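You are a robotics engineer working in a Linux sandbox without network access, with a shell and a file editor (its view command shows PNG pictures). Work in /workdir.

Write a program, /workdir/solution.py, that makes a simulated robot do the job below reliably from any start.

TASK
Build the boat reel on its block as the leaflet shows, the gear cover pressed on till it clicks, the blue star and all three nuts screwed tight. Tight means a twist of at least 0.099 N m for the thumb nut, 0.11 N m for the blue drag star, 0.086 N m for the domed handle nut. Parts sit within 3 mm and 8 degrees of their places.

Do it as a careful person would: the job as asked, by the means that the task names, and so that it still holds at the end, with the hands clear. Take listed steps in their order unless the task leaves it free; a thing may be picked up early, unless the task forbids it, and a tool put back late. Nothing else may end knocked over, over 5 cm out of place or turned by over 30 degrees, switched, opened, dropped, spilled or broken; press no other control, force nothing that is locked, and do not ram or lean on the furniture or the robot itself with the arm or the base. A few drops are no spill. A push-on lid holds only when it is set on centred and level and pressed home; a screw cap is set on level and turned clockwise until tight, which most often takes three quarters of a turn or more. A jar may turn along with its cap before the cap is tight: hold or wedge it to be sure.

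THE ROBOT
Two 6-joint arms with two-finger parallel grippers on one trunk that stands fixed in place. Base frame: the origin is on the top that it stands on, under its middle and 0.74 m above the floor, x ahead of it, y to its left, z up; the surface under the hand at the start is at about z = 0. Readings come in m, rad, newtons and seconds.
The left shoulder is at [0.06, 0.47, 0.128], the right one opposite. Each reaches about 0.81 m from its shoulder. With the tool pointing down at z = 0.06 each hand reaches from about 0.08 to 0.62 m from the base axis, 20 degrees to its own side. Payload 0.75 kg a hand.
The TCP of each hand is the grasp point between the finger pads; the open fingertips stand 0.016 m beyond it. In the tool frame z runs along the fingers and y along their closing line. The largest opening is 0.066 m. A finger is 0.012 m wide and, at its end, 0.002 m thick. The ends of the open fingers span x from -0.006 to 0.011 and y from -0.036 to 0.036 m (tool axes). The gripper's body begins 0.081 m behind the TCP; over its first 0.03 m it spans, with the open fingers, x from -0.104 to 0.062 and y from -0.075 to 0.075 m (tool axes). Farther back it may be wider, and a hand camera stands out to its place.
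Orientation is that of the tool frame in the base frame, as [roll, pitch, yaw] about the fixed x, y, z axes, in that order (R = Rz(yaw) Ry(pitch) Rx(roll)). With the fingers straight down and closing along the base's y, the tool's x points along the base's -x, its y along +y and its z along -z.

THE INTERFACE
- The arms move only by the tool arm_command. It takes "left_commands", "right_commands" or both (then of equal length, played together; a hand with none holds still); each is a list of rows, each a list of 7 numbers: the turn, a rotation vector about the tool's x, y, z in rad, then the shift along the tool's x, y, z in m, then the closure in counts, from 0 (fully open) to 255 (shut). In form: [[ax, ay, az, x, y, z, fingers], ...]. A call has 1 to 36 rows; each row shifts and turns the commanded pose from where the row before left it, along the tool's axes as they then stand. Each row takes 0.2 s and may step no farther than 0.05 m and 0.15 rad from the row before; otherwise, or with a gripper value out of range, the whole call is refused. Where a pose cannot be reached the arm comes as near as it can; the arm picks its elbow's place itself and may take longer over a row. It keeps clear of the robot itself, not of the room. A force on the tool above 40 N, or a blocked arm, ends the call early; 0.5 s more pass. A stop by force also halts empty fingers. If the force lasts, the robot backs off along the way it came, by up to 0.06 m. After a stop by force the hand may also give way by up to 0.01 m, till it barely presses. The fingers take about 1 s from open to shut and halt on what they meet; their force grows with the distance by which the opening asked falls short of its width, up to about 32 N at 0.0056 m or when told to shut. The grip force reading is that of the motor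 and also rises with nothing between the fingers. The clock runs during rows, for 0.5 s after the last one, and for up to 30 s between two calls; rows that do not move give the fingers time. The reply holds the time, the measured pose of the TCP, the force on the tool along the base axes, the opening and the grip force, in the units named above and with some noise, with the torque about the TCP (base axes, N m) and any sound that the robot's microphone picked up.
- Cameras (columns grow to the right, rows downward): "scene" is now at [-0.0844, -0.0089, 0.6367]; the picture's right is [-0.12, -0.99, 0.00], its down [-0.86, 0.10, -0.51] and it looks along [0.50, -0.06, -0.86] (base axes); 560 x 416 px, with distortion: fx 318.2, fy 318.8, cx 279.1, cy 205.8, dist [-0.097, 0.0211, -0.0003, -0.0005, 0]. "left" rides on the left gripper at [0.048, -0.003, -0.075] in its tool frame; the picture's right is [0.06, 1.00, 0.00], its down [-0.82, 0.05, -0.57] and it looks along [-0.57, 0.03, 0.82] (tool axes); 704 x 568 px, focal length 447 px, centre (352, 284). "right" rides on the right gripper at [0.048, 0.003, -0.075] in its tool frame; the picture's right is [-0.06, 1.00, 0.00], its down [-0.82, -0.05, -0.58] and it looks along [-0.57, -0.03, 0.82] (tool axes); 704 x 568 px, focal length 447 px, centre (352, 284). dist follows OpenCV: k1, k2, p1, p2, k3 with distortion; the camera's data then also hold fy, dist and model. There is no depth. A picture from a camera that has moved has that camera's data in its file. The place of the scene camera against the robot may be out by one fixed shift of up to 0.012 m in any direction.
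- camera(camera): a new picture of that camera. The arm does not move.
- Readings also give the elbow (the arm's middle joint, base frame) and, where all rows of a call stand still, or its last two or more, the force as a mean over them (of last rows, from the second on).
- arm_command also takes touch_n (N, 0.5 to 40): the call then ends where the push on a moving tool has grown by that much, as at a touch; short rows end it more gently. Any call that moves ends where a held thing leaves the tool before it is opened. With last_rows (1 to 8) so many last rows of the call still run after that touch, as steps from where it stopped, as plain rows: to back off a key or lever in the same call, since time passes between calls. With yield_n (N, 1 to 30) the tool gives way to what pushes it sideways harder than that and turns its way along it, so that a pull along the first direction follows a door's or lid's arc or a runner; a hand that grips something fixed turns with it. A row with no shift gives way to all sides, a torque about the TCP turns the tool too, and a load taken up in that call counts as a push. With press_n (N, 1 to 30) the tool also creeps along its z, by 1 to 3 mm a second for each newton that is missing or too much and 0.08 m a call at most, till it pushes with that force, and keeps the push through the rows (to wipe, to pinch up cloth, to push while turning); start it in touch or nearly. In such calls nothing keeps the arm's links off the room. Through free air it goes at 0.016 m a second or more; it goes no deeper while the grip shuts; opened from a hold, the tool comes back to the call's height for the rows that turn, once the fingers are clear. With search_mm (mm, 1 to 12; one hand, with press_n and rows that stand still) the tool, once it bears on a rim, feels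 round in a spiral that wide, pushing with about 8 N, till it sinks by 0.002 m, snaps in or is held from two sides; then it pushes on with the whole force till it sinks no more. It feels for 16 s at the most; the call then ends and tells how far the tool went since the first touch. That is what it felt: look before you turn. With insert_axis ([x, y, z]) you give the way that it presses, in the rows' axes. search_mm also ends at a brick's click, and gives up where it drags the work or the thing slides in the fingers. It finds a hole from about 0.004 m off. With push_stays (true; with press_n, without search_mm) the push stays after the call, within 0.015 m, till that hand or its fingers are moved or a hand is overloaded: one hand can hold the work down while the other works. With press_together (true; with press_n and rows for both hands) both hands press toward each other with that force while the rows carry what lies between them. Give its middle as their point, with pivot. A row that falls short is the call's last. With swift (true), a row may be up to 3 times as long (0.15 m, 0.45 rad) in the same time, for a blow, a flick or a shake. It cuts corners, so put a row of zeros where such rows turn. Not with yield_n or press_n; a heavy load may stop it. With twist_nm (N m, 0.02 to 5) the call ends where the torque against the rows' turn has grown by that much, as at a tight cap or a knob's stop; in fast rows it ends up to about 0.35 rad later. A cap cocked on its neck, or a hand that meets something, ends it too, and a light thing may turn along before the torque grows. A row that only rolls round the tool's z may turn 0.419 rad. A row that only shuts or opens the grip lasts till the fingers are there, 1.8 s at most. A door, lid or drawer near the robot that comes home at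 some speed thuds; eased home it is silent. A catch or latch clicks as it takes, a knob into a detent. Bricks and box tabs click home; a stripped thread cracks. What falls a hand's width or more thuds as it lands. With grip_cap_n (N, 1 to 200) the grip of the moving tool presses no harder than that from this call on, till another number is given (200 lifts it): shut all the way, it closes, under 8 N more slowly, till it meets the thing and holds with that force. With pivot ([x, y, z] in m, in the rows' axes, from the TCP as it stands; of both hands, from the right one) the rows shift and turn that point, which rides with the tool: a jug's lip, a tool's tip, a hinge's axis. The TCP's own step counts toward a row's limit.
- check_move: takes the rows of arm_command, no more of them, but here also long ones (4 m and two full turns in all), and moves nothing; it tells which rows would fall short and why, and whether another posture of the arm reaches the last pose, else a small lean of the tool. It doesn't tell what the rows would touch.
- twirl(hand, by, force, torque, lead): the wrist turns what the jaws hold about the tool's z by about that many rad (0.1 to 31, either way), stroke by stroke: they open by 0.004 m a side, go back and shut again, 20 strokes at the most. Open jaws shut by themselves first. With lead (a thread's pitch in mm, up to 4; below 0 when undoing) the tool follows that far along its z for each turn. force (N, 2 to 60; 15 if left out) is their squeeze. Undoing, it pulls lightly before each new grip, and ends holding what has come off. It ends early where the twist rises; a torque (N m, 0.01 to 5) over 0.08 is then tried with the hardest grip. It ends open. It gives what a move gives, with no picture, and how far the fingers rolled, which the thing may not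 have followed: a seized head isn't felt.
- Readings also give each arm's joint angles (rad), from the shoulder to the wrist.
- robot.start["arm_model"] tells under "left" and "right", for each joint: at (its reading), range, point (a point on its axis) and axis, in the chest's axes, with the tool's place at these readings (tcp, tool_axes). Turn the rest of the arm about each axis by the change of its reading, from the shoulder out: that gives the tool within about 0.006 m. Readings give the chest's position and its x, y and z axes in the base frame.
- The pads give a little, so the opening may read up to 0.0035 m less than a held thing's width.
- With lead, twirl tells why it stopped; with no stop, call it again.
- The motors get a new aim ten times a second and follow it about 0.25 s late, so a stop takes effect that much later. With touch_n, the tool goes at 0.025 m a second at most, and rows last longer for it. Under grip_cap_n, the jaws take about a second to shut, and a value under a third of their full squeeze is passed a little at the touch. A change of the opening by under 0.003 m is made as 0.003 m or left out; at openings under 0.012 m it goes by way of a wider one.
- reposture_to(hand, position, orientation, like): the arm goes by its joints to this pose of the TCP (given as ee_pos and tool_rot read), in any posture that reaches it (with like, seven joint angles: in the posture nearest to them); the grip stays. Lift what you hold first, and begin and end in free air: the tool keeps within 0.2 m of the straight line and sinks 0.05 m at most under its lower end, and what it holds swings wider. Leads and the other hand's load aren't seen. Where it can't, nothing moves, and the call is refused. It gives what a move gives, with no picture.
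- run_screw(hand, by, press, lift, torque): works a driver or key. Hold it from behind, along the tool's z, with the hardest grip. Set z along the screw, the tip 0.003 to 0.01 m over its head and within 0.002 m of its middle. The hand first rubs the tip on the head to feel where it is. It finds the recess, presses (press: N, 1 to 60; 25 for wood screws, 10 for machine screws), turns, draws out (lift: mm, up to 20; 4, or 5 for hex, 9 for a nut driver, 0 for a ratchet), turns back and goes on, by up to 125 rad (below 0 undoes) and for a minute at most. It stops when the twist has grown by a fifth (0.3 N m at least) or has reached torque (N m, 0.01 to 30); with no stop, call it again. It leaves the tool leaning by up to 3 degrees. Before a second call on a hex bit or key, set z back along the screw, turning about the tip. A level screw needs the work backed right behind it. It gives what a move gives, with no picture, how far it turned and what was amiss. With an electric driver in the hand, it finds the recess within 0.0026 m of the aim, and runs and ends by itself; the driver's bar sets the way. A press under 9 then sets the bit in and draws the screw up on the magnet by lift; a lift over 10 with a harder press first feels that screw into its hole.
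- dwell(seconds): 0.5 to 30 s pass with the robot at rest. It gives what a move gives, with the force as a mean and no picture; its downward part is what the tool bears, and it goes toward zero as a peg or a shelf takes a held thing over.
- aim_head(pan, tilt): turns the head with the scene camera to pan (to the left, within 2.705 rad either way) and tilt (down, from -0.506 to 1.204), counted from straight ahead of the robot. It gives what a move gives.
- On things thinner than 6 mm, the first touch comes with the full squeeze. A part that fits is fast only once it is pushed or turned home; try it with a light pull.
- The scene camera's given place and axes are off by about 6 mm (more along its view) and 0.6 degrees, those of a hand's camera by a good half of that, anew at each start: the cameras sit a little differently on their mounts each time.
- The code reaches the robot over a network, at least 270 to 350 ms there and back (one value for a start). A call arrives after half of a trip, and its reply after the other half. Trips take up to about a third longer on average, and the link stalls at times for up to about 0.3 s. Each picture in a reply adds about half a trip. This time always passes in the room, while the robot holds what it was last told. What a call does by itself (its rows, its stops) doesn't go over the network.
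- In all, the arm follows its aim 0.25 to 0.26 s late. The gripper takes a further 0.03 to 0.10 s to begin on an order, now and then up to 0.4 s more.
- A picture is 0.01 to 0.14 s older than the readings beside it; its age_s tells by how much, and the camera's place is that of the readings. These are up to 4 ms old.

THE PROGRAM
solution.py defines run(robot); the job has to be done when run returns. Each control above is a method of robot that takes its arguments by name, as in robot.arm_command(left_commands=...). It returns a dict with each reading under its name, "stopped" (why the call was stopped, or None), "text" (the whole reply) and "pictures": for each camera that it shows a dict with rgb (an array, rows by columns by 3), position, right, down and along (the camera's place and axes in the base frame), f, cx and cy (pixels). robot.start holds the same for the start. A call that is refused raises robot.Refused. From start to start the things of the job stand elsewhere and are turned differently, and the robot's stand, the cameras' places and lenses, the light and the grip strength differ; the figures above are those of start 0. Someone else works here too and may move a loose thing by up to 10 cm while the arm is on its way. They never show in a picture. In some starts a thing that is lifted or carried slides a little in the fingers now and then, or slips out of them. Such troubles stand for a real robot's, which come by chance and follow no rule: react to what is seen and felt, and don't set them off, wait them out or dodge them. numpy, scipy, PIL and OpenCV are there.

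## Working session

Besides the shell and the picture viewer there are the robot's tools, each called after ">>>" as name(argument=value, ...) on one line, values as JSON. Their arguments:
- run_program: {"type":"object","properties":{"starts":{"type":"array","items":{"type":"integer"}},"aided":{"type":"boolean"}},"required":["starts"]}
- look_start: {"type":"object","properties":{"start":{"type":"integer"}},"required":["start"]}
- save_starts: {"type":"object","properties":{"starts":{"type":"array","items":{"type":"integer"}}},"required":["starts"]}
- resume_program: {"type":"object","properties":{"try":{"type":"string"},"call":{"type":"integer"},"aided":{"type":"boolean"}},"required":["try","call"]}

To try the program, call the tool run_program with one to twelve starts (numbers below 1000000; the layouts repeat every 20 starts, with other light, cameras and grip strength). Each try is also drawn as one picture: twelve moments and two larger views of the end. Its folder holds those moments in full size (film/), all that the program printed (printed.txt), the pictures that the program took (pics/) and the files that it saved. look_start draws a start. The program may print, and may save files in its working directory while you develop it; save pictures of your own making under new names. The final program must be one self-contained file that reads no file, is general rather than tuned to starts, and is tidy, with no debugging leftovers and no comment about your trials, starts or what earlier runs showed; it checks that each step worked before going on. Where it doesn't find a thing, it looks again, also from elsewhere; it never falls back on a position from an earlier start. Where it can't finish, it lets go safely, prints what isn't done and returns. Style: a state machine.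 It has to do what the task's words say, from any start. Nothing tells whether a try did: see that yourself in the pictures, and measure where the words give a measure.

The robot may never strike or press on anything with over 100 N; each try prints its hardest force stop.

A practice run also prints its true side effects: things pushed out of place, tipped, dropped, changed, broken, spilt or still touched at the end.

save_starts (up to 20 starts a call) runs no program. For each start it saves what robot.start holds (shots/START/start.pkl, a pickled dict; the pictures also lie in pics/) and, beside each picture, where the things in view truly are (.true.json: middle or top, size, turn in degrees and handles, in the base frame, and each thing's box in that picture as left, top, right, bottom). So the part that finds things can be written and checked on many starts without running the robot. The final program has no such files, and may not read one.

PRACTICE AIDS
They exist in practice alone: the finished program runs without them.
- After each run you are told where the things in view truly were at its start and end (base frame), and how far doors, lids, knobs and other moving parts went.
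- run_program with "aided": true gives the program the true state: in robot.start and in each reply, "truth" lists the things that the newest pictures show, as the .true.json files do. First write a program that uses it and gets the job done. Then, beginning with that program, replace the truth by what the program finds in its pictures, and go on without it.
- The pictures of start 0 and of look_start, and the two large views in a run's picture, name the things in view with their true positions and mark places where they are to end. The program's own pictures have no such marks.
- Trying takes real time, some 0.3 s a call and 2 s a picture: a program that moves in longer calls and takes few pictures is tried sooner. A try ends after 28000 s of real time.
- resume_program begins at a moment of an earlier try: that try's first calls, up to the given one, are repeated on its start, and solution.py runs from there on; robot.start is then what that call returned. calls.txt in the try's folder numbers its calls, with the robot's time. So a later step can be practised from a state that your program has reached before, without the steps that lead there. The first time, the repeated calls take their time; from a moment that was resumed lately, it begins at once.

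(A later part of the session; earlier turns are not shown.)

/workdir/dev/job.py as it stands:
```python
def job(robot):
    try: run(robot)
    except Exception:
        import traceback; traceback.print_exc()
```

View /workdir/pics/m.png

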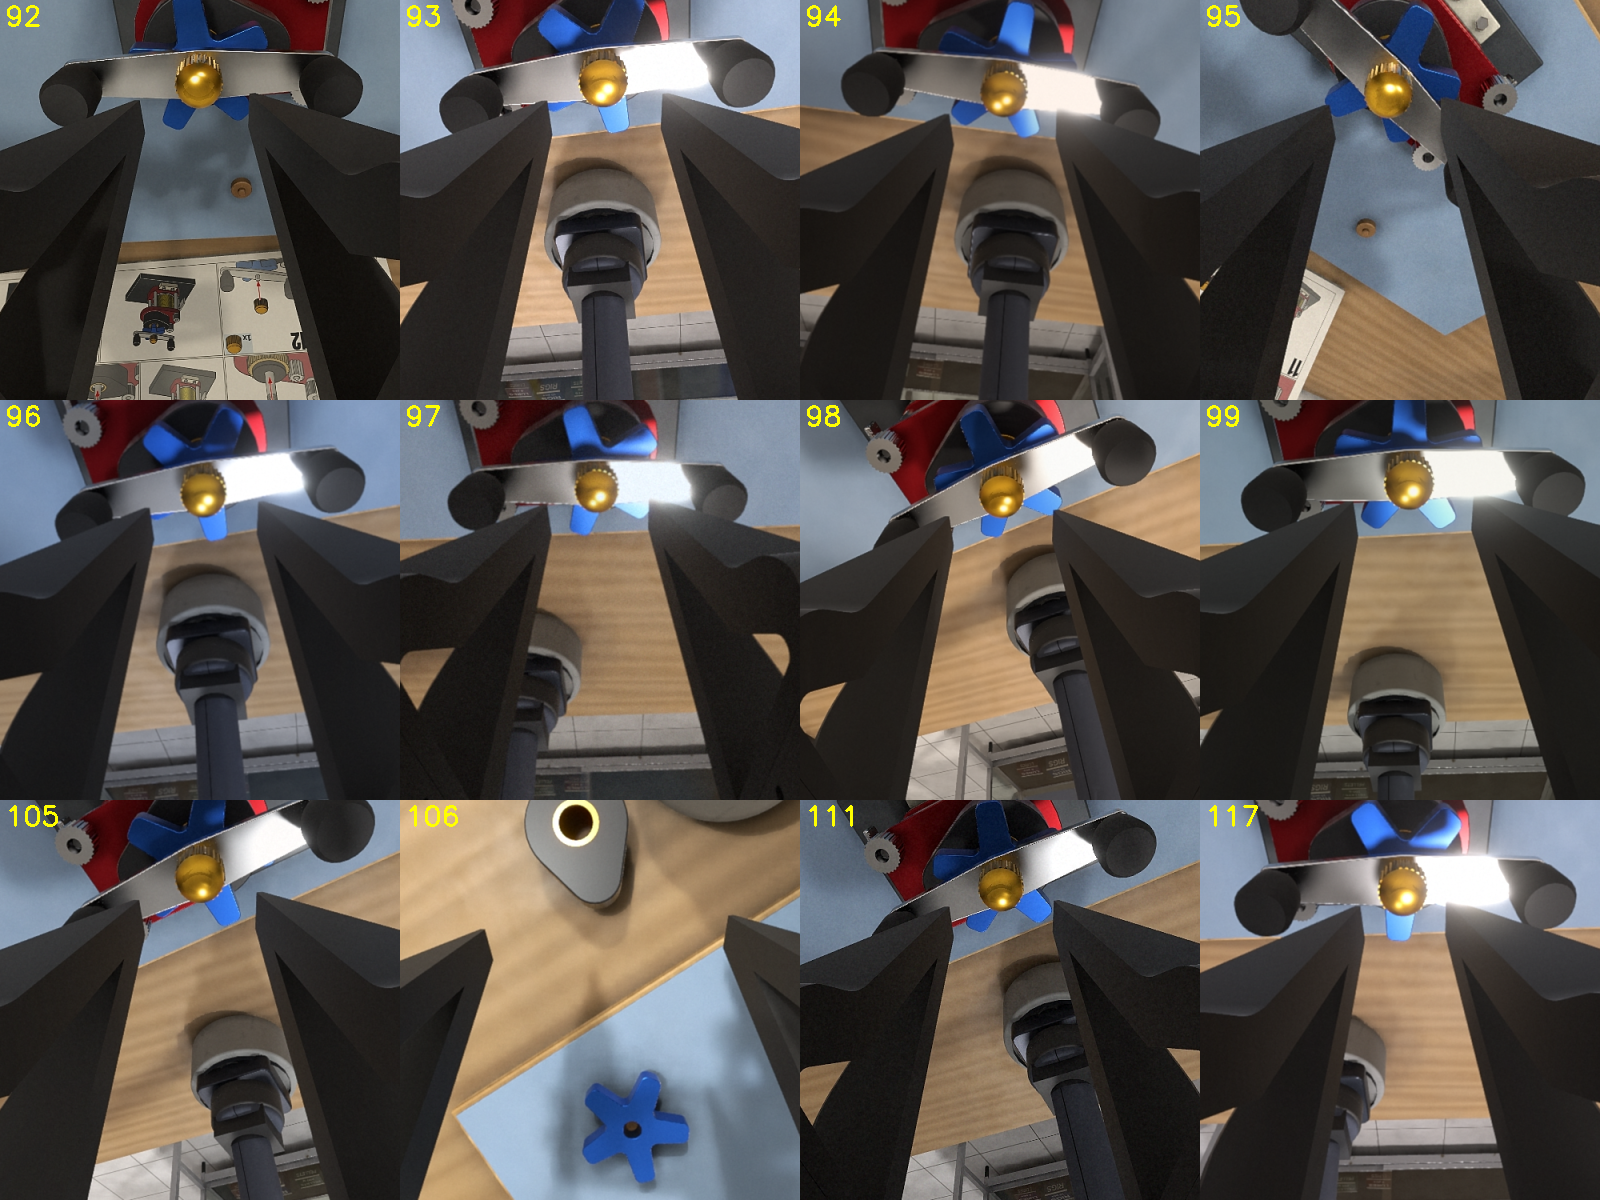

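```bash
cd /workdir; python - <<'E'
import glob,cv2,numpy as np
ps=sorted(glob.glob('runs/039_start94/pics/*.png'),key=lambda p:int(p.split('/')[-1].split('_')[0]))
print(len(ps))
n=len(ps); idx=[n-k for k in (75,66,58,50,44,38,32,26,21,16,10,5)]
tiles=[]
for i in idx:
    im=cv2.imread(ps[i]); im=cv2.resize(im,(440,355),interpolation=cv2.INTER_AREA); cv2.putText(im,ps[i].split('/')[-1],(5,25),0,0.7,(0,255,255),2); tiles.append(im)
cv2.imwrite('pics/m.png',np.vstack([np.hstack(tiles[i:i+4]) for i in range(0,12,4)]))
E
```

```text
237
```

View /workdir/pics/m.png

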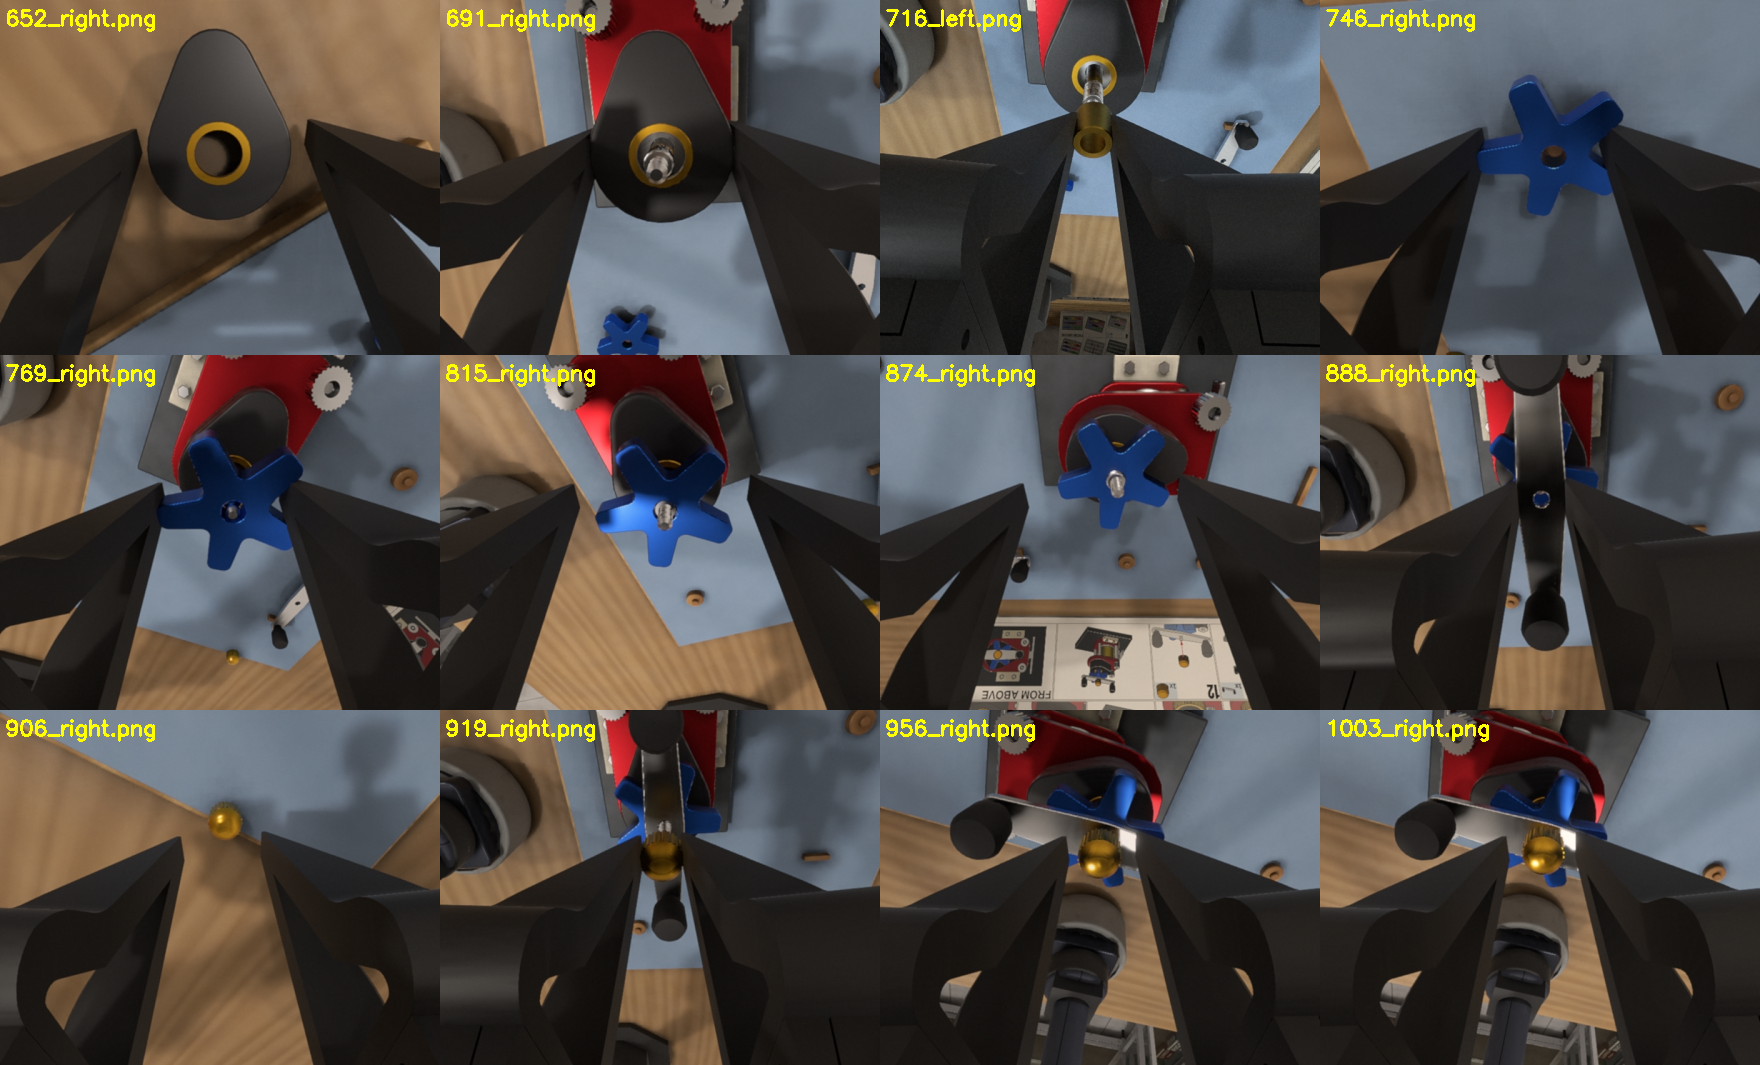

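>>> run_program(starts=[120,121,122,123,124,125,126,127,128,129,130,131], aided=false)

```text
start 120: the program ran to its end; ended at 1936 s after 864 calls; force stops 0; side effects: none; picture: runs/041_start120/film.png
truly, at the start (base frame, m): spool with yellow line middle [0.159, 0.206, 0.034], turned 8.0 degrees; side plate middle [0.29, 0.128, 0.053], turned -90.0 degrees; steel pinion middle [0.379, -0.131, 0.021], turned 68.0 degrees; brass main gear middle [0.38, 0.12, 0.019], turned -90.0 degrees; black drag disc middle [0.375, 0.035, 0.023], turned -90.0 degrees; steel drag disc middle [0.375, -0.05, 0.023], turned -90.0 degrees; brass spacer sleeve middle [0.324, -0.324, 0.022], turned -74.0 degrees; crank handle middle [0.37, -0.2, 0.034], turned -90.0 degrees; thumb nut middle [0.305, 0.257, 0.008], turned -80.0 degrees; thumb nut middle [0.265, 0.275, 0.008], turned -56.0 degrees; black gear cover middle [0.267, -0.337, 0.021], turned -90.0 degrees; blue drag star middle [0.19, -0.246, 0.026], turned -90.0 degrees; domed handle nut middle [0.1, -0.223, 0.007], turned -4.0 degrees; boat reel frame middle [0.23, -0.058, 0.061], turned -90.0 degrees; boat reel board middle [0.29, -0.05, 0.013], turned -90.0 degrees; boat reel leaflet middle [0.56, -0.033, 0.133], turned -88.0 degrees
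truly, at the end (base frame, m): spool with yellow line middle [0.23, -0.049, 0.063], turned -20.0 degrees; side plate middle [0.231, -0.061, 0.117], turned -90.0 degrees; steel pinion middle [0.23, -0.049, 0.099], turned 68.0 degrees; brass main gear middle [0.231, -0.074, 0.097], turned 150.0 degrees; brass spacer sleeve middle [0.231, -0.074, 0.117], turned 114.0 degrees; crank handle middle [0.231, -0.074, 0.151], turned 90.0 degrees; thumb nut middle [0.252, -0.026, 0.1], turned 119.0 degrees; thumb nut middle [0.208, -0.026, 0.1], turned 86.0 degrees; black gear cover middle [0.231, -0.068, 0.104], turned -89.0 degrees; blue drag star middle [0.23, -0.074, 0.131], turned 177.0 degrees; domed handle nut middle [0.231, -0.074, 0.148], turned -142.0 degrees
CARRY: the steel disc lay badly in the fingers
The reel is built.

start 121: the program ran to its end; ended at 2042 s after 855 calls; force stops 0; side effects: none; picture: runs/041_start121/film.png
truly, at the start (base frame, m): spool with yellow line middle [0.269, 0.352, 0.026], turned 131.0 degrees; side plate middle [0.29, 0.228, 0.053], turned -90.0 degrees; steel pinion middle [0.339, 0.032, 0.021], turned 171.0 degrees; brass main gear middle [0.38, 0.22, 0.019], turned -90.0 degrees; black drag disc middle [0.375, 0.135, 0.023], turned -90.0 degrees; steel drag disc middle [0.375, 0.05, 0.023], turned -90.0 degrees; brass spacer sleeve middle [0.238, -0.244, 0.008], turned 63.0 degrees; crank handle middle [0.37, -0.1, 0.034], turned -90.0 degrees; thumb nut middle [0.336, 0.335, 0.007], turned 180.0 degrees; thumb nut middle [0.435, 0.295, 0.022], turned -167.0 degrees; black gear cover middle [0.375, -0.216, 0.025], turned 93.0 degrees; blue drag star middle [0.19, -0.146, 0.026], turned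 -90.0 degrees; domed handle nut middle [0.3, -0.248, 0.007], turned 158.0 degrees; boat reel board middle [0.29, 0.05, 0.013], turned -90.0 degrees; boat reel frame middle [0.23, 0.042, 0.061], turned -90.0 degrees; boat reel leaflet middle [0.565, 0.049, 0.133], turned -88.0 degrees
truly, at the end (base frame, m): spool with yellow line middle [0.23, 0.05, 0.063], turned 135.0 degrees; side plate middle [0.23, 0.037, 0.117], turned -90.0 degrees; steel pinion middle [0.231, 0.05, 0.099], turned -159.0 degrees; brass main gear middle [0.23, 0.024, 0.097], turned 165.0 degrees; black drag disc middle [0.23, 0.024, 0.103], turned 135.0 degrees; steel drag disc middle [0.23, 0.025, 0.107], turned 180.0 degrees; crank handle middle [0.23, 0.024, 0.151], turned -91.0 degrees; thumb nut middle [0.208, 0.073, 0.1], turned -5.0 degrees; thumb nut middle [0.252, 0.073, 0.1], turned -75.0 degrees; black gear cover middle [0.23, 0.031, 0.104], turned -91.0 degrees; blue drag star middle [0.23, 0.023, 0.131], turned -60.0 degrees; domed handle nut middle [0.23, 0.024, 0.148], turned 86.0 degrees
CARRY: the arm was stopped on its way
The reel is built.

start 122: the program ran to its end; ended at 1986 s after 877 calls; force stops 0; side effects: none; picture: runs/041_start122/film.png
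truly, at the start (base frame, m): spool with yellow line middle [0.113, 0.278, 0.026], turned -108.0 degrees; side plate middle [0.29, 0.178, 0.053], turned -90.0 degrees; steel pinion middle [0.356, -0.069, 0.021], turned -148.0 degrees; brass main gear middle [0.38, 0.17, 0.019], turned -90.0 degrees; black drag disc middle [0.375, 0.085, 0.023], turned -90.0 degrees; steel drag disc middle [0.375, 0.0, 0.023], turned -90.0 degrees; brass spacer sleeve middle [0.303, -0.262, 0.022], turned -141.0 degrees; crank handle middle [0.37, -0.15, 0.034], turned -90.0 degrees; thumb nut middle [0.234, 0.274, 0.022], turned -179.0 degrees; thumb nut middle [0.423, 0.152, 0.022], turned -40.0 degrees; black gear cover middle [0.213, -0.305, 0.011], turned 161.0 degrees; blue drag star middle [0.19, -0.196, 0.026], turned -90.0 degrees; domed handle nut middle [0.122, -0.196, 0.007], turned 45.0 degrees; boat reel frame middle [0.23, -0.008, 0.061], turned -90.0 degrees; boat reel board middle [0.29, 0.0, 0.013], turned -90.0 degrees; boat reel leaflet middle [0.572, 0.016, 0.133], turned -89.0 degrees
truly, at the end (base frame, m): spool with yellow line middle [0.23, 0.0, 0.063], turned -13.0 degrees; side plate middle [0.231, -0.012, 0.117], turned -90.0 degrees; steel pinion middle [0.23, 0.0, 0.099], turned 153.0 degrees; brass main gear middle [0.231, -0.025, 0.097], turned 165.0 degrees; black drag disc middle [0.232, -0.025, 0.103], turned 134.0 degrees; steel drag disc middle [0.231, -0.026, 0.107], turned -120.0 degrees; crank handle middle [0.231, -0.025, 0.151], turned 89.0 degrees; thumb nut middle [0.252, 0.023, 0.1], turned -155.0 degrees; thumb nut middle [0.208, 0.023, 0.1], turned -38.0 degrees; black gear cover middle [0.231, -0.019, 0.104], turned -90.0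 degrees; blue drag star middle [0.232, -0.027, 0.131], turned -63.0 degrees; domed handle nut middle [0.231, -0.025, 0.148], turned -43.0 degrees
PICK: the thumb nut is not where it was
FIT: the main gear does not go on to its pin
The reel is built.

start 123: the program ran to its end; ended at 2241 s after 989 calls; force stops 0; side effects: none; picture: runs/041_start123/film.png
truly, at the start (base frame, m): spool with yellow line middle [0.141, 0.334, 0.02], turned 88.0 degrees; side plate middle [0.24, 0.178, 0.053], turned -90.0 degrees; steel pinion middle [0.3, 0.049, 0.021], turned 58.0 degrees; brass main gear middle [0.33, 0.17, 0.019], turned -90.0 degrees; black drag disc middle [0.325, 0.085, 0.023], turned -90.0 degrees; steel drag disc middle [0.325, 0.0, 0.023], turned -90.0 degrees; brass spacer sleeve middle [0.169, 0.085, 0.022], turned 119.0 degrees; crank handle middle [0.32, -0.15, 0.034], turned -90.0 degrees; thumb nut middle [0.072, -0.122, 0.008], turned -120.0 degrees; thumb nut middle [0.12, 0.303, 0.008], turned -149.0 degrees; black gear cover middle [0.263, -0.303, 0.018], turned 103.0 degrees; blue drag star middle [0.14, -0.196, 0.026], turned -90.0 degrees; domed handle nut middle [0.093, -0.078, 0.021], turned -177.0 degrees; boat reel leaflet middle [0.518, -0.056, 0.133], turned -93.0 degrees
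truly, at the end (base frame, m): spool with yellow line middle [0.179, 0.0, 0.063], turned -164.0 degrees; side plate middle [0.179, -0.011, 0.117], turned -91.0 degrees; steel drag disc middle [0.179, -0.024, 0.107], turned -76.0 degrees; brass spacer sleeve middle [0.178, -0.024, 0.117], turned 82.0 degrees; crank handle middle [0.178, -0.024, 0.151], turned 89.0 degrees; thumb nut middle [0.202, 0.023, 0.1], turned 9.0 degrees; thumb nut middle [0.158, 0.024, 0.1], turned 115.0 degrees; black gear cover middle [0.179, -0.017, 0.104], turned -91.0 degrees; blue drag star middle [0.178, -0.023, 0.131], turned 109.0 degrees; domed handle nut middle [0.179, -0.024, 0.148], turned 51.0 degrees
PICK: the thumb nut is not where it was
The reel is built.

start 124: the program ran to its end; ended at 2149 s after 960 calls; force stops 0; side effects: none; picture: runs/041_start124/film.png
truly, at the start (base frame, m): spool with yellow line middle [0.062, 0.232, 0.02], turned 111.0 degrees; side plate middle [0.24, 0.178, 0.053], turned -90.0 degrees; brass main gear middle [0.33, 0.17, 0.019], turned -90.0 degrees; black drag disc middle [0.325, 0.085, 0.023], turned -90.0 degrees; steel drag disc middle [0.325, 0.0, 0.023], turned -90.0 degrees; brass spacer sleeve middle [0.095, 0.15, 0.022], turned -58.0 degrees; crank handle middle [0.32, -0.15, 0.034], turned -90.0 degrees; thumb nut middle [0.21, 0.321, 0.008], turned 101.0 degrees; thumb nut middle [0.423, 0.04, 0.008], turned 64.0 degrees; black gear cover middle [0.171, -0.283, 0.022], turned 62.0 degrees; blue drag star middle [0.14, -0.196, 0.026], turned -90.0 degrees; domed handle nut middle [0.091, -0.026, 0.021], turned -139.0 degrees
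truly, at the end (base frame, m): spool with yellow line middle [0.18, 0.001, 0.063], turned -174.0 degrees; side plate middle [0.18, -0.011, 0.117], turned -91.0 degrees; steel drag disc middle [0.18, -0.024, 0.107], turned -61.0 degrees; brass spacer sleeve middle [0.18, -0.025, 0.117], turned -4.0 degrees; crank handle middle [0.18, -0.024, 0.151], turned 88.0 degrees; thumb nut middle [0.202, 0.023, 0.1], turned 166.0 degrees; thumb nut middle [0.158, 0.023, 0.1], turned 53.0 degrees; black gear cover middle [0.18, -0.018, 0.104], turned -91.0 degrees; blue drag star middle [0.18, -0.026, 0.131], turned -88.0 degrees; domed handle nut middle [0.18, -0.024, 0.148], turned 154.0 degrees
The reel is built.

start 125: the program ran to its end; ended at 2329 s after 990 calls; force stops 0; side effects: none; picture: runs/041_start125/film.png
truly, at the start (base frame, m): spool with yellow line middle [0.234, 0.262, 0.02], turned 136.0 degrees; side plate middle [0.29, 0.128, 0.053], turned -90.0 degrees; steel pinion middle [0.412, -0.086, 0.021], turned -72.0 degrees; brass main gear middle [0.38, 0.12, 0.019], turned -90.0 degrees; black drag disc middle [0.375, 0.035, 0.023], turned -90.0 degrees; steel drag disc middle [0.375, -0.05, 0.023], turned -90.0 degrees; brass spacer sleeve middle [0.272, -0.231, 0.022], turned -118.0 degrees; crank handle middle [0.37, -0.2, 0.034], turned -90.0 degrees; thumb nut middle [0.3, 0.215, 0.022], turned 178.0 degrees; thumb nut middle [0.426, 0.076, 0.022], turned -134.0 degrees; black gear cover middle [0.096, -0.22, 0.011], turned -29.0 degrees; blue drag star middle [0.19, -0.246, 0.026], turned -90.0 degrees; domed handle nut middle [0.428, -0.219, 0.021], turned 153.0 degrees; boat reel frame middle [0.23, -0.058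, 0.061], turned -90.0 degrees; boat reel board middle [0.29, -0.05, 0.013], turned -90.0 degrees; boat reel leaflet middle [0.561, -0.103, 0.133], turned -91.0 degrees
truly, at the end (base frame, m): spool with yellow line middle [0.23, -0.049, 0.063], turned -134.0 degrees; side plate middle [0.231, -0.062, 0.117], turned -90.0 degrees; brass main gear middle [0.231, -0.074, 0.097], turned 135.0 degrees; black drag disc middle [0.231, -0.074, 0.103], turned -135.0 degrees; steel drag disc middle [0.231, -0.075, 0.107], turned 105.0 degrees; crank handle middle [0.231, -0.074, 0.151], turned -90.0 degrees; thumb nut middle [0.252, -0.026, 0.1], turned 18.0 degrees; thumb nut middle [0.208, -0.027, 0.1], turned -40.0 degrees; black gear cover middle [0.231, -0.068, 0.104], turned -90.0 degrees; blue drag star middle [0.23, -0.076, 0.131], turned -110.0 degrees; domed handle nut middle [0.231, -0.075, 0.148], turned 25.0 degrees
PICK: the thumb nut is not where it was
The reel is built.

start 126: the program ran to its end; ended at 2123 s after 946 calls; force stops 0; side effects: none; picture: runs/041_start126/film.png
truly, at the start (base frame, m): spool with yellow line middle [0.145, 0.175, 0.034], turned -90.0 degrees; side plate middle [0.24, 0.228, 0.053], turned -90.0 degrees; steel pinion middle [0.285, 0.107, 0.021], turned 125.0 degrees; brass main gear middle [0.33, 0.22, 0.019], turned -90.0 degrees; black drag disc middle [0.325, 0.135, 0.023], turned -90.0 degrees; steel drag disc middle [0.325, 0.05, 0.023], turned -90.0 degrees; brass spacer sleeve middle [0.267, -0.246, 0.008], turned 61.0 degrees; crank handle middle [0.32, -0.1, 0.034], turned -90.0 degrees; thumb nut middle [0.276, 0.309, 0.022], turned 153.0 degrees; thumb nut middle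 [0.08, 0.319, 0.007], turned -88.0 degrees; black gear cover middle [0.061, -0.182, 0.018], turned 175.0 degrees; blue drag star middle [0.14, -0.146, 0.026], turned -90.0 degrees; domed handle nut middle [0.213, -0.237, 0.007], turned -130.0 degrees; boat reel frame middle [0.18, 0.042, 0.061], turned -90.0 degrees; boat reel board middle [0.24, 0.05, 0.013], turned -90.0 degrees; boat reel leaflet middle [0.51, -0.001, 0.133], turned -90.0 degrees
truly, at the end (base frame, m): spool with yellow line middle [0.178, 0.052, 0.063], turned 164.0 degrees; side plate middle [0.179, 0.04, 0.117], turned -92.0 degrees; steel drag disc middle [0.178, 0.027, 0.107], turned 4.0 degrees; brass spacer sleeve middle [0.178, 0.027, 0.117], turned -100.0 degrees; crank handle middle [0.179, 0.027, 0.151], turned 88.0 degrees; thumb nut middle [0.201, 0.074, 0.1], turned 43.0 degrees; thumb nut middle [0.157, 0.076, 0.1], turned -169.0 degrees; black gear cover middle [0.179, 0.033, 0.104], turned -92.0 degrees; blue drag star middle [0.177, 0.027, 0.131], turned -177.0 degrees; domed handle nut middle [0.178, 0.027, 0.148], turned -37.0 degrees
The reel is built.

start 127: the program ran to its end; ended at 2117 s after 899 calls; force stops 0; side effects: none; picture: runs/041_start127/film.png
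truly, at the start (base frame, m): spool with yellow line middle [0.111, 0.158, 0.034], turned 142.0 degrees; side plate middle [0.24, 0.178, 0.053], turned -90.0 degrees; steel pinion middle [0.289, 0.037, 0.021], turned -51.0 degrees; brass main gear middle [0.33, 0.17, 0.019], turned -90.0 degrees; black drag disc middle [0.325, 0.085, 0.023], turned -90.0 degrees; steel drag disc middle [0.325, 0.0, 0.023], turned -90.0 degrees; brass spacer sleeve middle [0.085, -0.285, 0.007], turned -27.0 degrees; crank handle middle [0.32, -0.15, 0.034], turned -90.0 degrees; thumb nut middle [0.338, 0.249, 0.022], turned -150.0 degrees; thumb nut middle [0.074, 0.272, 0.008], turned -29.0 degrees; black gear cover middle [0.277, -0.295, 0.019], turned -40.0 degrees; blue drag star middle [0.14, -0.196, 0.026], turned -90.0 degrees; domed handle nut middle [0.219, -0.137, 0.021], turned -18.0 degrees; boat reel board middle [0.24, 0.0, 0.013], turned -90.0 degrees; boat reel leaflet middle [0.518, 0.056, 0.133], turned -94.0 degrees; boat reel frame middle [0.18, -0.008, 0.061], turned -90.0 degrees
truly, at the end (base frame, m): spool with yellow line middle [0.18, 0.001, 0.063], turned -143.0 degrees; side plate middle [0.18, -0.012, 0.117], turned -90.0 degrees; steel pinion middle [0.18, 0.001, 0.099], turned -8.0 degrees; brass main gear middle [0.18, -0.025, 0.097], turned -60.0 degrees; black drag disc middle [0.18, -0.025, 0.103], turned -180.0 degrees; steel drag disc middle [0.18, -0.024, 0.107], turned -44.0 degrees; crank handle middle [0.181, -0.025, 0.151], turned -91.0 degrees; thumb nut middle [0.202, 0.024, 0.1], turned -122.0 degrees; thumb nut middle [0.158, 0.024, 0.1], turned 12.0 degrees; black gear cover middle [0.18, -0.018, 0.104], turned -90.0 degrees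; blue drag star middle [0.181, -0.026, 0.131], turned -57.0 degrees; domed handle nut middle [0.18, -0.025, 0.148], turned -165.0 degrees
The reel is built.

start 128: the program ran to its end; ended at 2101 s after 784 calls; force stops 1, the hardest at 48 N; side effects: none; picture: runs/041_start128/film.png
truly, at the start (base frame, m): spool with yellow line middle [0.045, -0.122, 0.02], turned 92.0 degrees; side plate middle [0.24, 0.228, 0.053], turned -90.0 degrees; steel pinion middle [0.255, 0.15, 0.021], turned -90.0 degrees; brass main gear middle [0.33, 0.22, 0.019], turned -90.0 degrees; black drag disc middle [0.325, 0.135, 0.023], turned -90.0 degrees; steel drag disc middle [0.325, 0.05, 0.023], turned -90.0 degrees; brass spacer sleeve middle [0.114, -0.195, 0.022], turned 121.0 degrees; crank handle middle [0.32, -0.1, 0.034], turned -90.0 degrees; thumb nut middle [0.366, 0.102, 0.022], turned -37.0 degrees; thumb nut middle [0.059, 0.273, 0.008], turned 66.0 degrees; black gear cover middle [0.374, -0.131, 0.025], turned -85.0 degrees; blue drag star middle [0.14, -0.146, 0.026], turned -90.0 degrees; domed handle nut middle [0.248, -0.115, 0.021], turned -156.0 degrees; boat reel leaflet middle [0.52, 0.047, 0.133], turned -89.0 degrees; boat reel board middle [0.24, 0.05, 0.013], turned -90.0 degrees; boat reel frame middle [0.18, 0.042, 0.061], turned -90.0 degrees
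truly, at the end (base frame, m): spool with yellow line middle [0.18, 0.05, 0.063], turned 16.0 degrees; side plate middle [0.179, 0.038, 0.117], turned -90.0 degrees; steel pinion middle [0.248, 0.143, 0.02], turned -89.0 degrees; brass main gear middle [0.179, 0.025, 0.097], turned -90.0 degrees; black drag disc middle [0.325, 0.135, 0.023], turned -90.0 degrees; steel drag disc middle [0.325, 0.05, 0.023], turned -90.0 degrees; brass spacer sleeve middle [0.114, -0.195, 0.022], turned 121.0 degrees; crank handle middle [0.32, -0.1, 0.034], turned -90.0 degrees; thumb nut middle [0.202, 0.073, 0.1], turned 114.0 degrees; thumb nut middle [0.158, 0.073, 0.1], turned 124.0 degrees; black gear cover middle [0.374, -0.131, 0.025], turned -85.0 degrees; blue drag star middle [0.14, -0.146, 0.026], turned -90.0 degrees; domed handle nut middle [0.248, -0.115, 0.021], turned -156.0 degrees
PICK: the thumb nut is not where it was
PICK: the thumb nut is not where it was
PICK: the fingers did not close on the thumb nut
PICK: the thumb nut is not where it was
SET_DOWN: the thumb nut is not where it was
CHOOSE: there is no way to take the pinion
CHOOSE: there is no way to take the pinion
CHOOSE: there is no way to take the pinion
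CHOOSE: there is no way to take the pinion
Not done: pinion, black disc, steel disc, gear cover, sleeve, drag star, crank, domed nut

start 129: the program ran to its end; ended at 2125 s after 936 calls; force stops 0; side effects: none; picture: runs/041_start129/film.png
truly, at the start (base frame, m): spool with yellow line middle [0.356, 0.252, 0.034], turned 134.0 degrees; side plate middle [0.24, 0.178, 0.053], turned -90.0 degrees; steel pinion middle [0.36, 0.049, 0.021], turned 8.0 degrees; brass main gear middle [0.33, 0.17, 0.019], turned -90.0 degrees; black drag disc middle [0.325, 0.085, 0.023], turned -90.0 degrees; steel drag disc middle [0.325, 0.0, 0.023], turned -90.0 degrees; brass spacer sleeve middle [0.351, -0.218, 0.022], turned 159.0 degrees; crank handle middle [0.32, -0.15, 0.034], turned -90.0 degrees; thumb nut middle [0.124, 0.314, 0.008], turned -153.0 degrees; thumb nut middle [0.201, 0.297, 0.008], turned -129.0 degrees; black gear cover middle [0.135, -0.288, 0.02], turned 54.0 degrees; blue drag star middle [0.14, -0.196, 0.026], turned -90.0 degrees; domed handle nut middle [0.197, -0.32, 0.007], turned 60.0 degrees; boat reel leaflet middle [0.524, -0.061, 0.133], turned -92.0 degrees; boat reel board middle [0.24, 0.0, 0.013], turned -90.0 degrees; boat reel frame middle [0.18, -0.008, 0.061], turned -90.0 degrees
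truly, at the end (base frame, m): spool with yellow line middle [0.18, 0.0, 0.063], turned -30.0 degrees; side plate middle [0.18, -0.011, 0.117], turned -90.0 degrees; steel pinion middle [0.18, 0.001, 0.099], turned -82.0 degrees; brass main gear middle [0.18, -0.024, 0.097], turned 91.0 degrees; black drag disc middle [0.18, -0.024, 0.103], turned -119.0 degrees; crank handle middle [0.179, -0.024, 0.151], turned -90.0 degrees; thumb nut middle [0.158, 0.024, 0.1], turned -60.0 degrees; thumb nut middle [0.202, 0.024, 0.1], turned 86.0 degrees; black gear cover middle [0.18, -0.017, 0.104], turned -90.0 degrees; blue drag star middle [0.179, -0.023, 0.131], turned 156.0 degrees; domed handle nut middle [0.18, -0.024, 0.148], turned 85.0 degrees
PICK: the spool is not where it was
The reel is built.

start 130: the program ran to its end; ended at 2081 s after 896 calls; force stops 0; side effects: none; picture: runs/041_start130/film.png
truly, at the start (base frame, m): spool with yellow line middle [0.108, 0.193, 0.034], turned -117.0 degrees; side plate middle [0.24, 0.228, 0.053], turned -90.0 degrees; steel pinion middle [0.365, -0.026, 0.021], turned -38.0 degrees; brass main gear middle [0.33, 0.22, 0.019], turned -90.0 degrees; black drag disc middle [0.325, 0.135, 0.023], turned -90.0 degrees; steel drag disc middle [0.325, 0.05, 0.023], turned -90.0 degrees; brass spacer sleeve middle [0.094, -0.049, 0.022], turned -100.0 degrees; crank handle middle [0.32, -0.1, 0.034], turned -90.0 degrees; thumb nut middle [0.249, 0.348, 0.007], turned -180.0 degrees; thumb nut middle [0.371, 0.153, 0.022], turned -162.0 degrees; black gear cover middle [0.12, -0.241, 0.02], turned 43.0 degrees; blue drag star middle [0.14, -0.146, 0.026], turned -90.0 degrees; domed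 handle nut middle [0.226, -0.098, 0.021], turned 46.0 degrees; boat reel leaflet middle [0.51, 0.025, 0.133], turned -88.0 degrees; boat reel board middle [0.24, 0.05, 0.013], turned -90.0 degrees; boat reel frame middle [0.18, 0.042, 0.061], turned -90.0 degrees
truly, at the end (base frame, m): spool with yellow line middle [0.18, 0.051, 0.063], turned 107.0 degrees; side plate middle [0.181, 0.038, 0.117], turned -90.0 degrees; crank handle middle [0.18, 0.025, 0.151], turned 89.0 degrees; thumb nut middle [0.158, 0.074, 0.1], turned 176.0 degrees; black gear cover middle [0.181, 0.032, 0.105], turned -89.0 degrees; blue drag star middle [0.179, 0.025, 0.131], turned -158.0 degrees; domed handle nut middle [0.181, 0.025, 0.148], turned 21.0 degrees
CHECK: the gear cover does not sit on its seat
The reel is built.

start 131: the program ran to its end; ended at 2100 s after 913 calls; force stops 0; side effects: none; picture: runs/041_start131/film.png
truly, at the start (base frame, m): spool with yellow line middle [0.133, 0.336, 0.02], turned 53.0 degrees; side plate middle [0.24, 0.178, 0.053], turned -90.0 degrees; steel pinion middle [0.271, -0.048, 0.021], turned -103.0 degrees; brass main gear middle [0.33, 0.17, 0.019], turned -90.0 degrees; black drag disc middle [0.325, 0.085, 0.023], turned -90.0 degrees; steel drag disc middle [0.325, 0.0, 0.023], turned -90.0 degrees; brass spacer sleeve middle [0.053, -0.142, 0.008], turned -76.0 degrees; crank handle middle [0.32, -0.15, 0.034], turned -90.0 degrees; thumb nut middle [0.171, 0.264, 0.022], turned -13.0 degrees; thumb nut middle [0.236, 0.264, 0.022], turned 97.0 degrees; black gear cover middle [0.166, -0.342, 0.011], turned 174.0 degrees; blue drag star middle [0.14, -0.196, 0.026], turned -90.0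 degrees; domed handle nut middle [0.193, -0.111, 0.021], turned -99.0 degrees
truly, at the end (base frame, m): spool with yellow line middle [0.179, 0.0, 0.063], turned -111.0 degrees; side plate middle [0.18, -0.012, 0.117], turned -91.0 degrees; steel pinion middle [0.18, 0.001, 0.099], turned -25.0 degrees; brass main gear middle [0.18, -0.025, 0.097], turned 119.0 degrees; black drag disc middle [0.179, -0.025, 0.103], turned 104.0 degrees; crank handle middle [0.179, -0.025, 0.151], turned -92.0 degrees; thumb nut middle [0.202, 0.023, 0.1], turned 16.0 degrees; thumb nut middle [0.158, 0.024, 0.1], turned -170.0 degrees; black gear cover middle [0.18, -0.019, 0.104], turned -90.0 degrees; blue drag star middle [0.181, -0.026, 0.131], turned -19.0 degrees; domed handle nut middle [0.18, -0.025, 0.148], turned -26.0 degrees
PICK: the move with the spool was cut short
PICK: the arm was stopped on its way
PICK: the move with the gear cover was cut short
PICK: the arm was stopped on its way
The reel is built.
```

```bash
cd /workdir; ls runs/041_start128 | head; head -5 runs/041_start128/calls.txt; grep -n -i -E "stop|force|thud|click" runs/041_start128/calls.txt | grep -v -i torque | head -40; cat runs/041_start128/printed.txt; cat dev/replay.py | head -80
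```

```text
calls.txt
film
film.png
pics
printed.txt
solution.py
1 1.0 s reposture_to
2 4.4 s arm_command
3 5.5 s reposture_to
4 9.1 s arm_command
5 10.4 s aim_head
PICK: the thumb nut is not where it was
PICK: the thumb nut is not where it was
PICK: the fingers did not close on the thumb nut
PICK: the thumb nut is not where it was
SET_DOWN: the thumb nut is not where it was
CHOOSE: there is no way to take the pinion
CHOOSE: there is no way to take the pinion
CHOOSE: there is no way to take the pinion
CHOOSE: there is no way to take the pinion
Not done: pinion, black disc, steel disc, gear cover, sleeve, drag star, crank, domed nut
import sys,time,os; sys.path.insert(0,'/workdir/dev')
import lib, harness
from lib import *
os.makedirs('/workdir/ck/rp',exist_ok=True); os.chdir('/workdir/ck/rp')
exec(open('/workdir/dev/x3.py').read(),lib.__dict__); exec(open('/workdir/dev/job.py').read(),lib.__dict__)
def replay(run):
    try: lib.job(harness.Replay(glob.glob(f'/workdir/runs/{run}')[0]+'/rec.pkl'))
    except harness.End: pass
```

View /workdir/runs/041_start128/film.png

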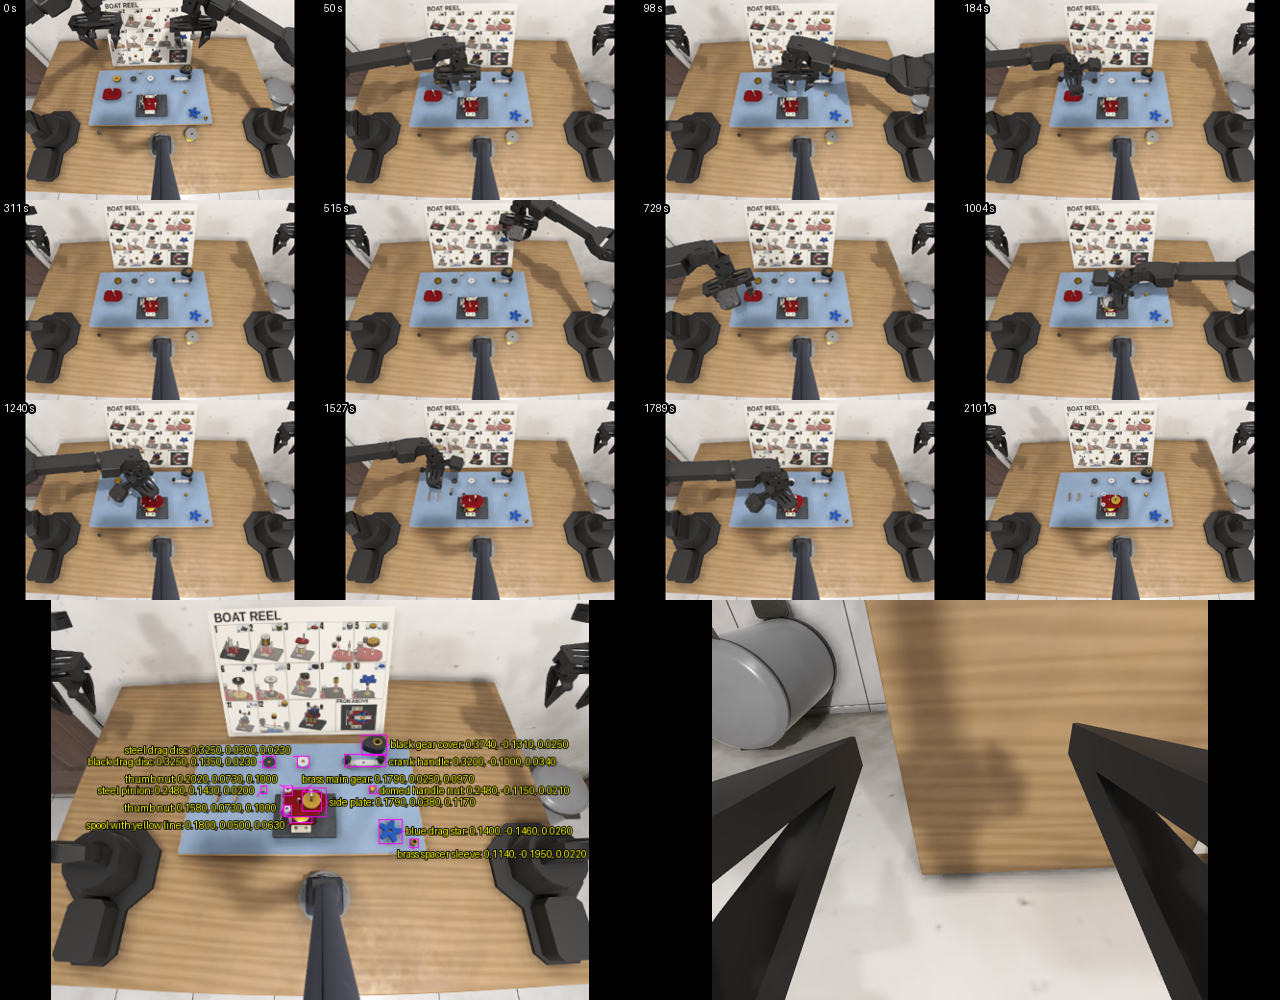

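```bash
cd /workdir; ls runs/041_start128/pics | grep png | sort -n | tr '\n' ' '; cat > tools/mont.py <<'E'
"""Montage of pictures of a try between two call numbers."""
import sys,glob,cv2,numpy as np
d,a,b=sys.argv[1],int(sys.argv[2]),int(sys.argv[3]); W=int(sys.argv[4]) if len(sys.argv)>4 else 5
num=lambda p:int(p.split('/')[-1].split('_')[0])
ps=[p for p in sorted(glob.glob(f'runs/{d}/pics/*.png'),key=num) if a<=num(p)<=b]; tiles=[]; w=1900//W
for p in ps:
    im=cv2.resize(cv2.imread(p),(w,w*568//704),interpolation=cv2.INTER_AREA); cv2.putText(im,p.split('/')[-1][:-4],(5,22),0,0.7,(0,255,255),2); tiles.append(im)
while len(tiles)%W: tiles.append(tiles[0]*0)
cv2.imwrite('pics/m.png',np.vstack([np.hstack(tiles[i:i+W]) for i in range(0,len(tiles),W)]))
E
python tools/mont.py 041_start128 0 75 5
```

```text
000_left.png 000_right.png 000_scene.png 007_scene.png 008_left.png 011_left.png 013_left.png 016_left.png 025_left.png 028_left.png 031_left.png 033_left.png 034_right.png 039_right.png 041_right.png 049_right.png 052_right.png 055_right.png 057_right.png 061_left.png 066_right.png 068_right.png 071_right.png 073_right.png 077_left.png 080_left.png 083_left.png 085_left.png 088_left.png 094_right.png 096_right.png 098_right.png 101_right.png 105_left.png 107_left.png 109_left.png 112_left.png 114_left.png 118_right.png 120_right.png 122_right.png 126_left.png 128_left.png 131_left.png 137_right.png 141_left.png 144_left.png 147_right.png 150_right.png 154_left.png 156_left.png 160_left.png 162_left.png 164_left.png 167_left.png 171_right.png 173_right.png 178_left.png 181_right.png 184_right.png 188_left.png 192_right.png 194_right.png 197_left.png 201_right.png 204_left.png 206_left.png 210_right.png 212_right.png 215_left.png 217_left.png 221_right.png 225_left.png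 227_left.png 229_left.png 234_right.png 237_left.png 239_left.png 243_left.png 247_right.png 250_left.png 253_left.png 256_right.png 259_left.png 261_left.png 264_left.png 266_left.png 268_left.png 270_left.png 272_left.png 274_left.png 278_left.png 282_right.png 285_left.png 287_left.png 290_left.png 292_left.png 294_left.png 298_right.png 300_right.png 302_right.png 306_right.png 308_right.png 311_right.png 313_right.png 318_right.png 323_right.png 328_right.png 338_right.png 342_left.png 344_left.png 346_left.png 349_left.png 351_left.png 353_left.png 355_left.png 360_left.png 363_left.png 370_left.png 374_left.png 376_left.png 378_left.png 383_left.png 385_left.png 387_left.png 389_left.png 391_left.png 399_left.png 408_left.png 419_left.png 427_left.png 437_left.png 447_left.png 455_left.png 465_left.png 474_left.png 479_left.png 483_left.png 489_left.png 492_left.png 494_left.png 496_left.png 498_left.png 500_left.png 502_left.png 503_left.png 505_left.png 507_left.png 511_left.png 515_left.png 517_left.png 521_left.png 523_left.png 525_left.png 528_left.png 530_left.png 532_left.png 535_left.png 537_left.png 539_left.png 541_left.png 544_left.png 549_left.png 553_left.png 555_left.png 557_left.png 559_left.png 563_left.png 565_left.png 567_left.png 577_left.png 579_left.png 581_left.png 584_left.png 587_left.png 589_left.png 591_left.png 596_left.png 598_left.png 600_left.png 602_left.png 605_left.png 608_left.png 612_left.png 614_left.png 616_left.png 618_left.png 622_left.png 624_left.png 626_left.png 631_left.png 633_left.png 635_left.png 637_left.png 641_left.png 645_left.png 647_left.png 649_left.png 651_left.png 654_left.png 656_left.png 658_left.png 660_left.png 663_left.png 665_left.png 667_left.png 671_left.png 674_left.png 676_left.png 678_left.png 683_left.png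 685_left.png 687_left.png 689_left.png 691_left.png 695_left.png 699_left.png 708_left.png 716_left.png 724_left.png 733_left.png 742_left.png 751_left.png 760_left.png 768_left.png 776_left.png 782_left.png 789_left.png 796_left.png 799_left.png 801_left.png 803_left.png 808_left.png 810_left.png 812_left.png 814_left.png 816_left.png 823_left.png 831_left.png 835_right.png 837_right.png 839_right.png 841_right.png 843_right.png 846_right.png 
```

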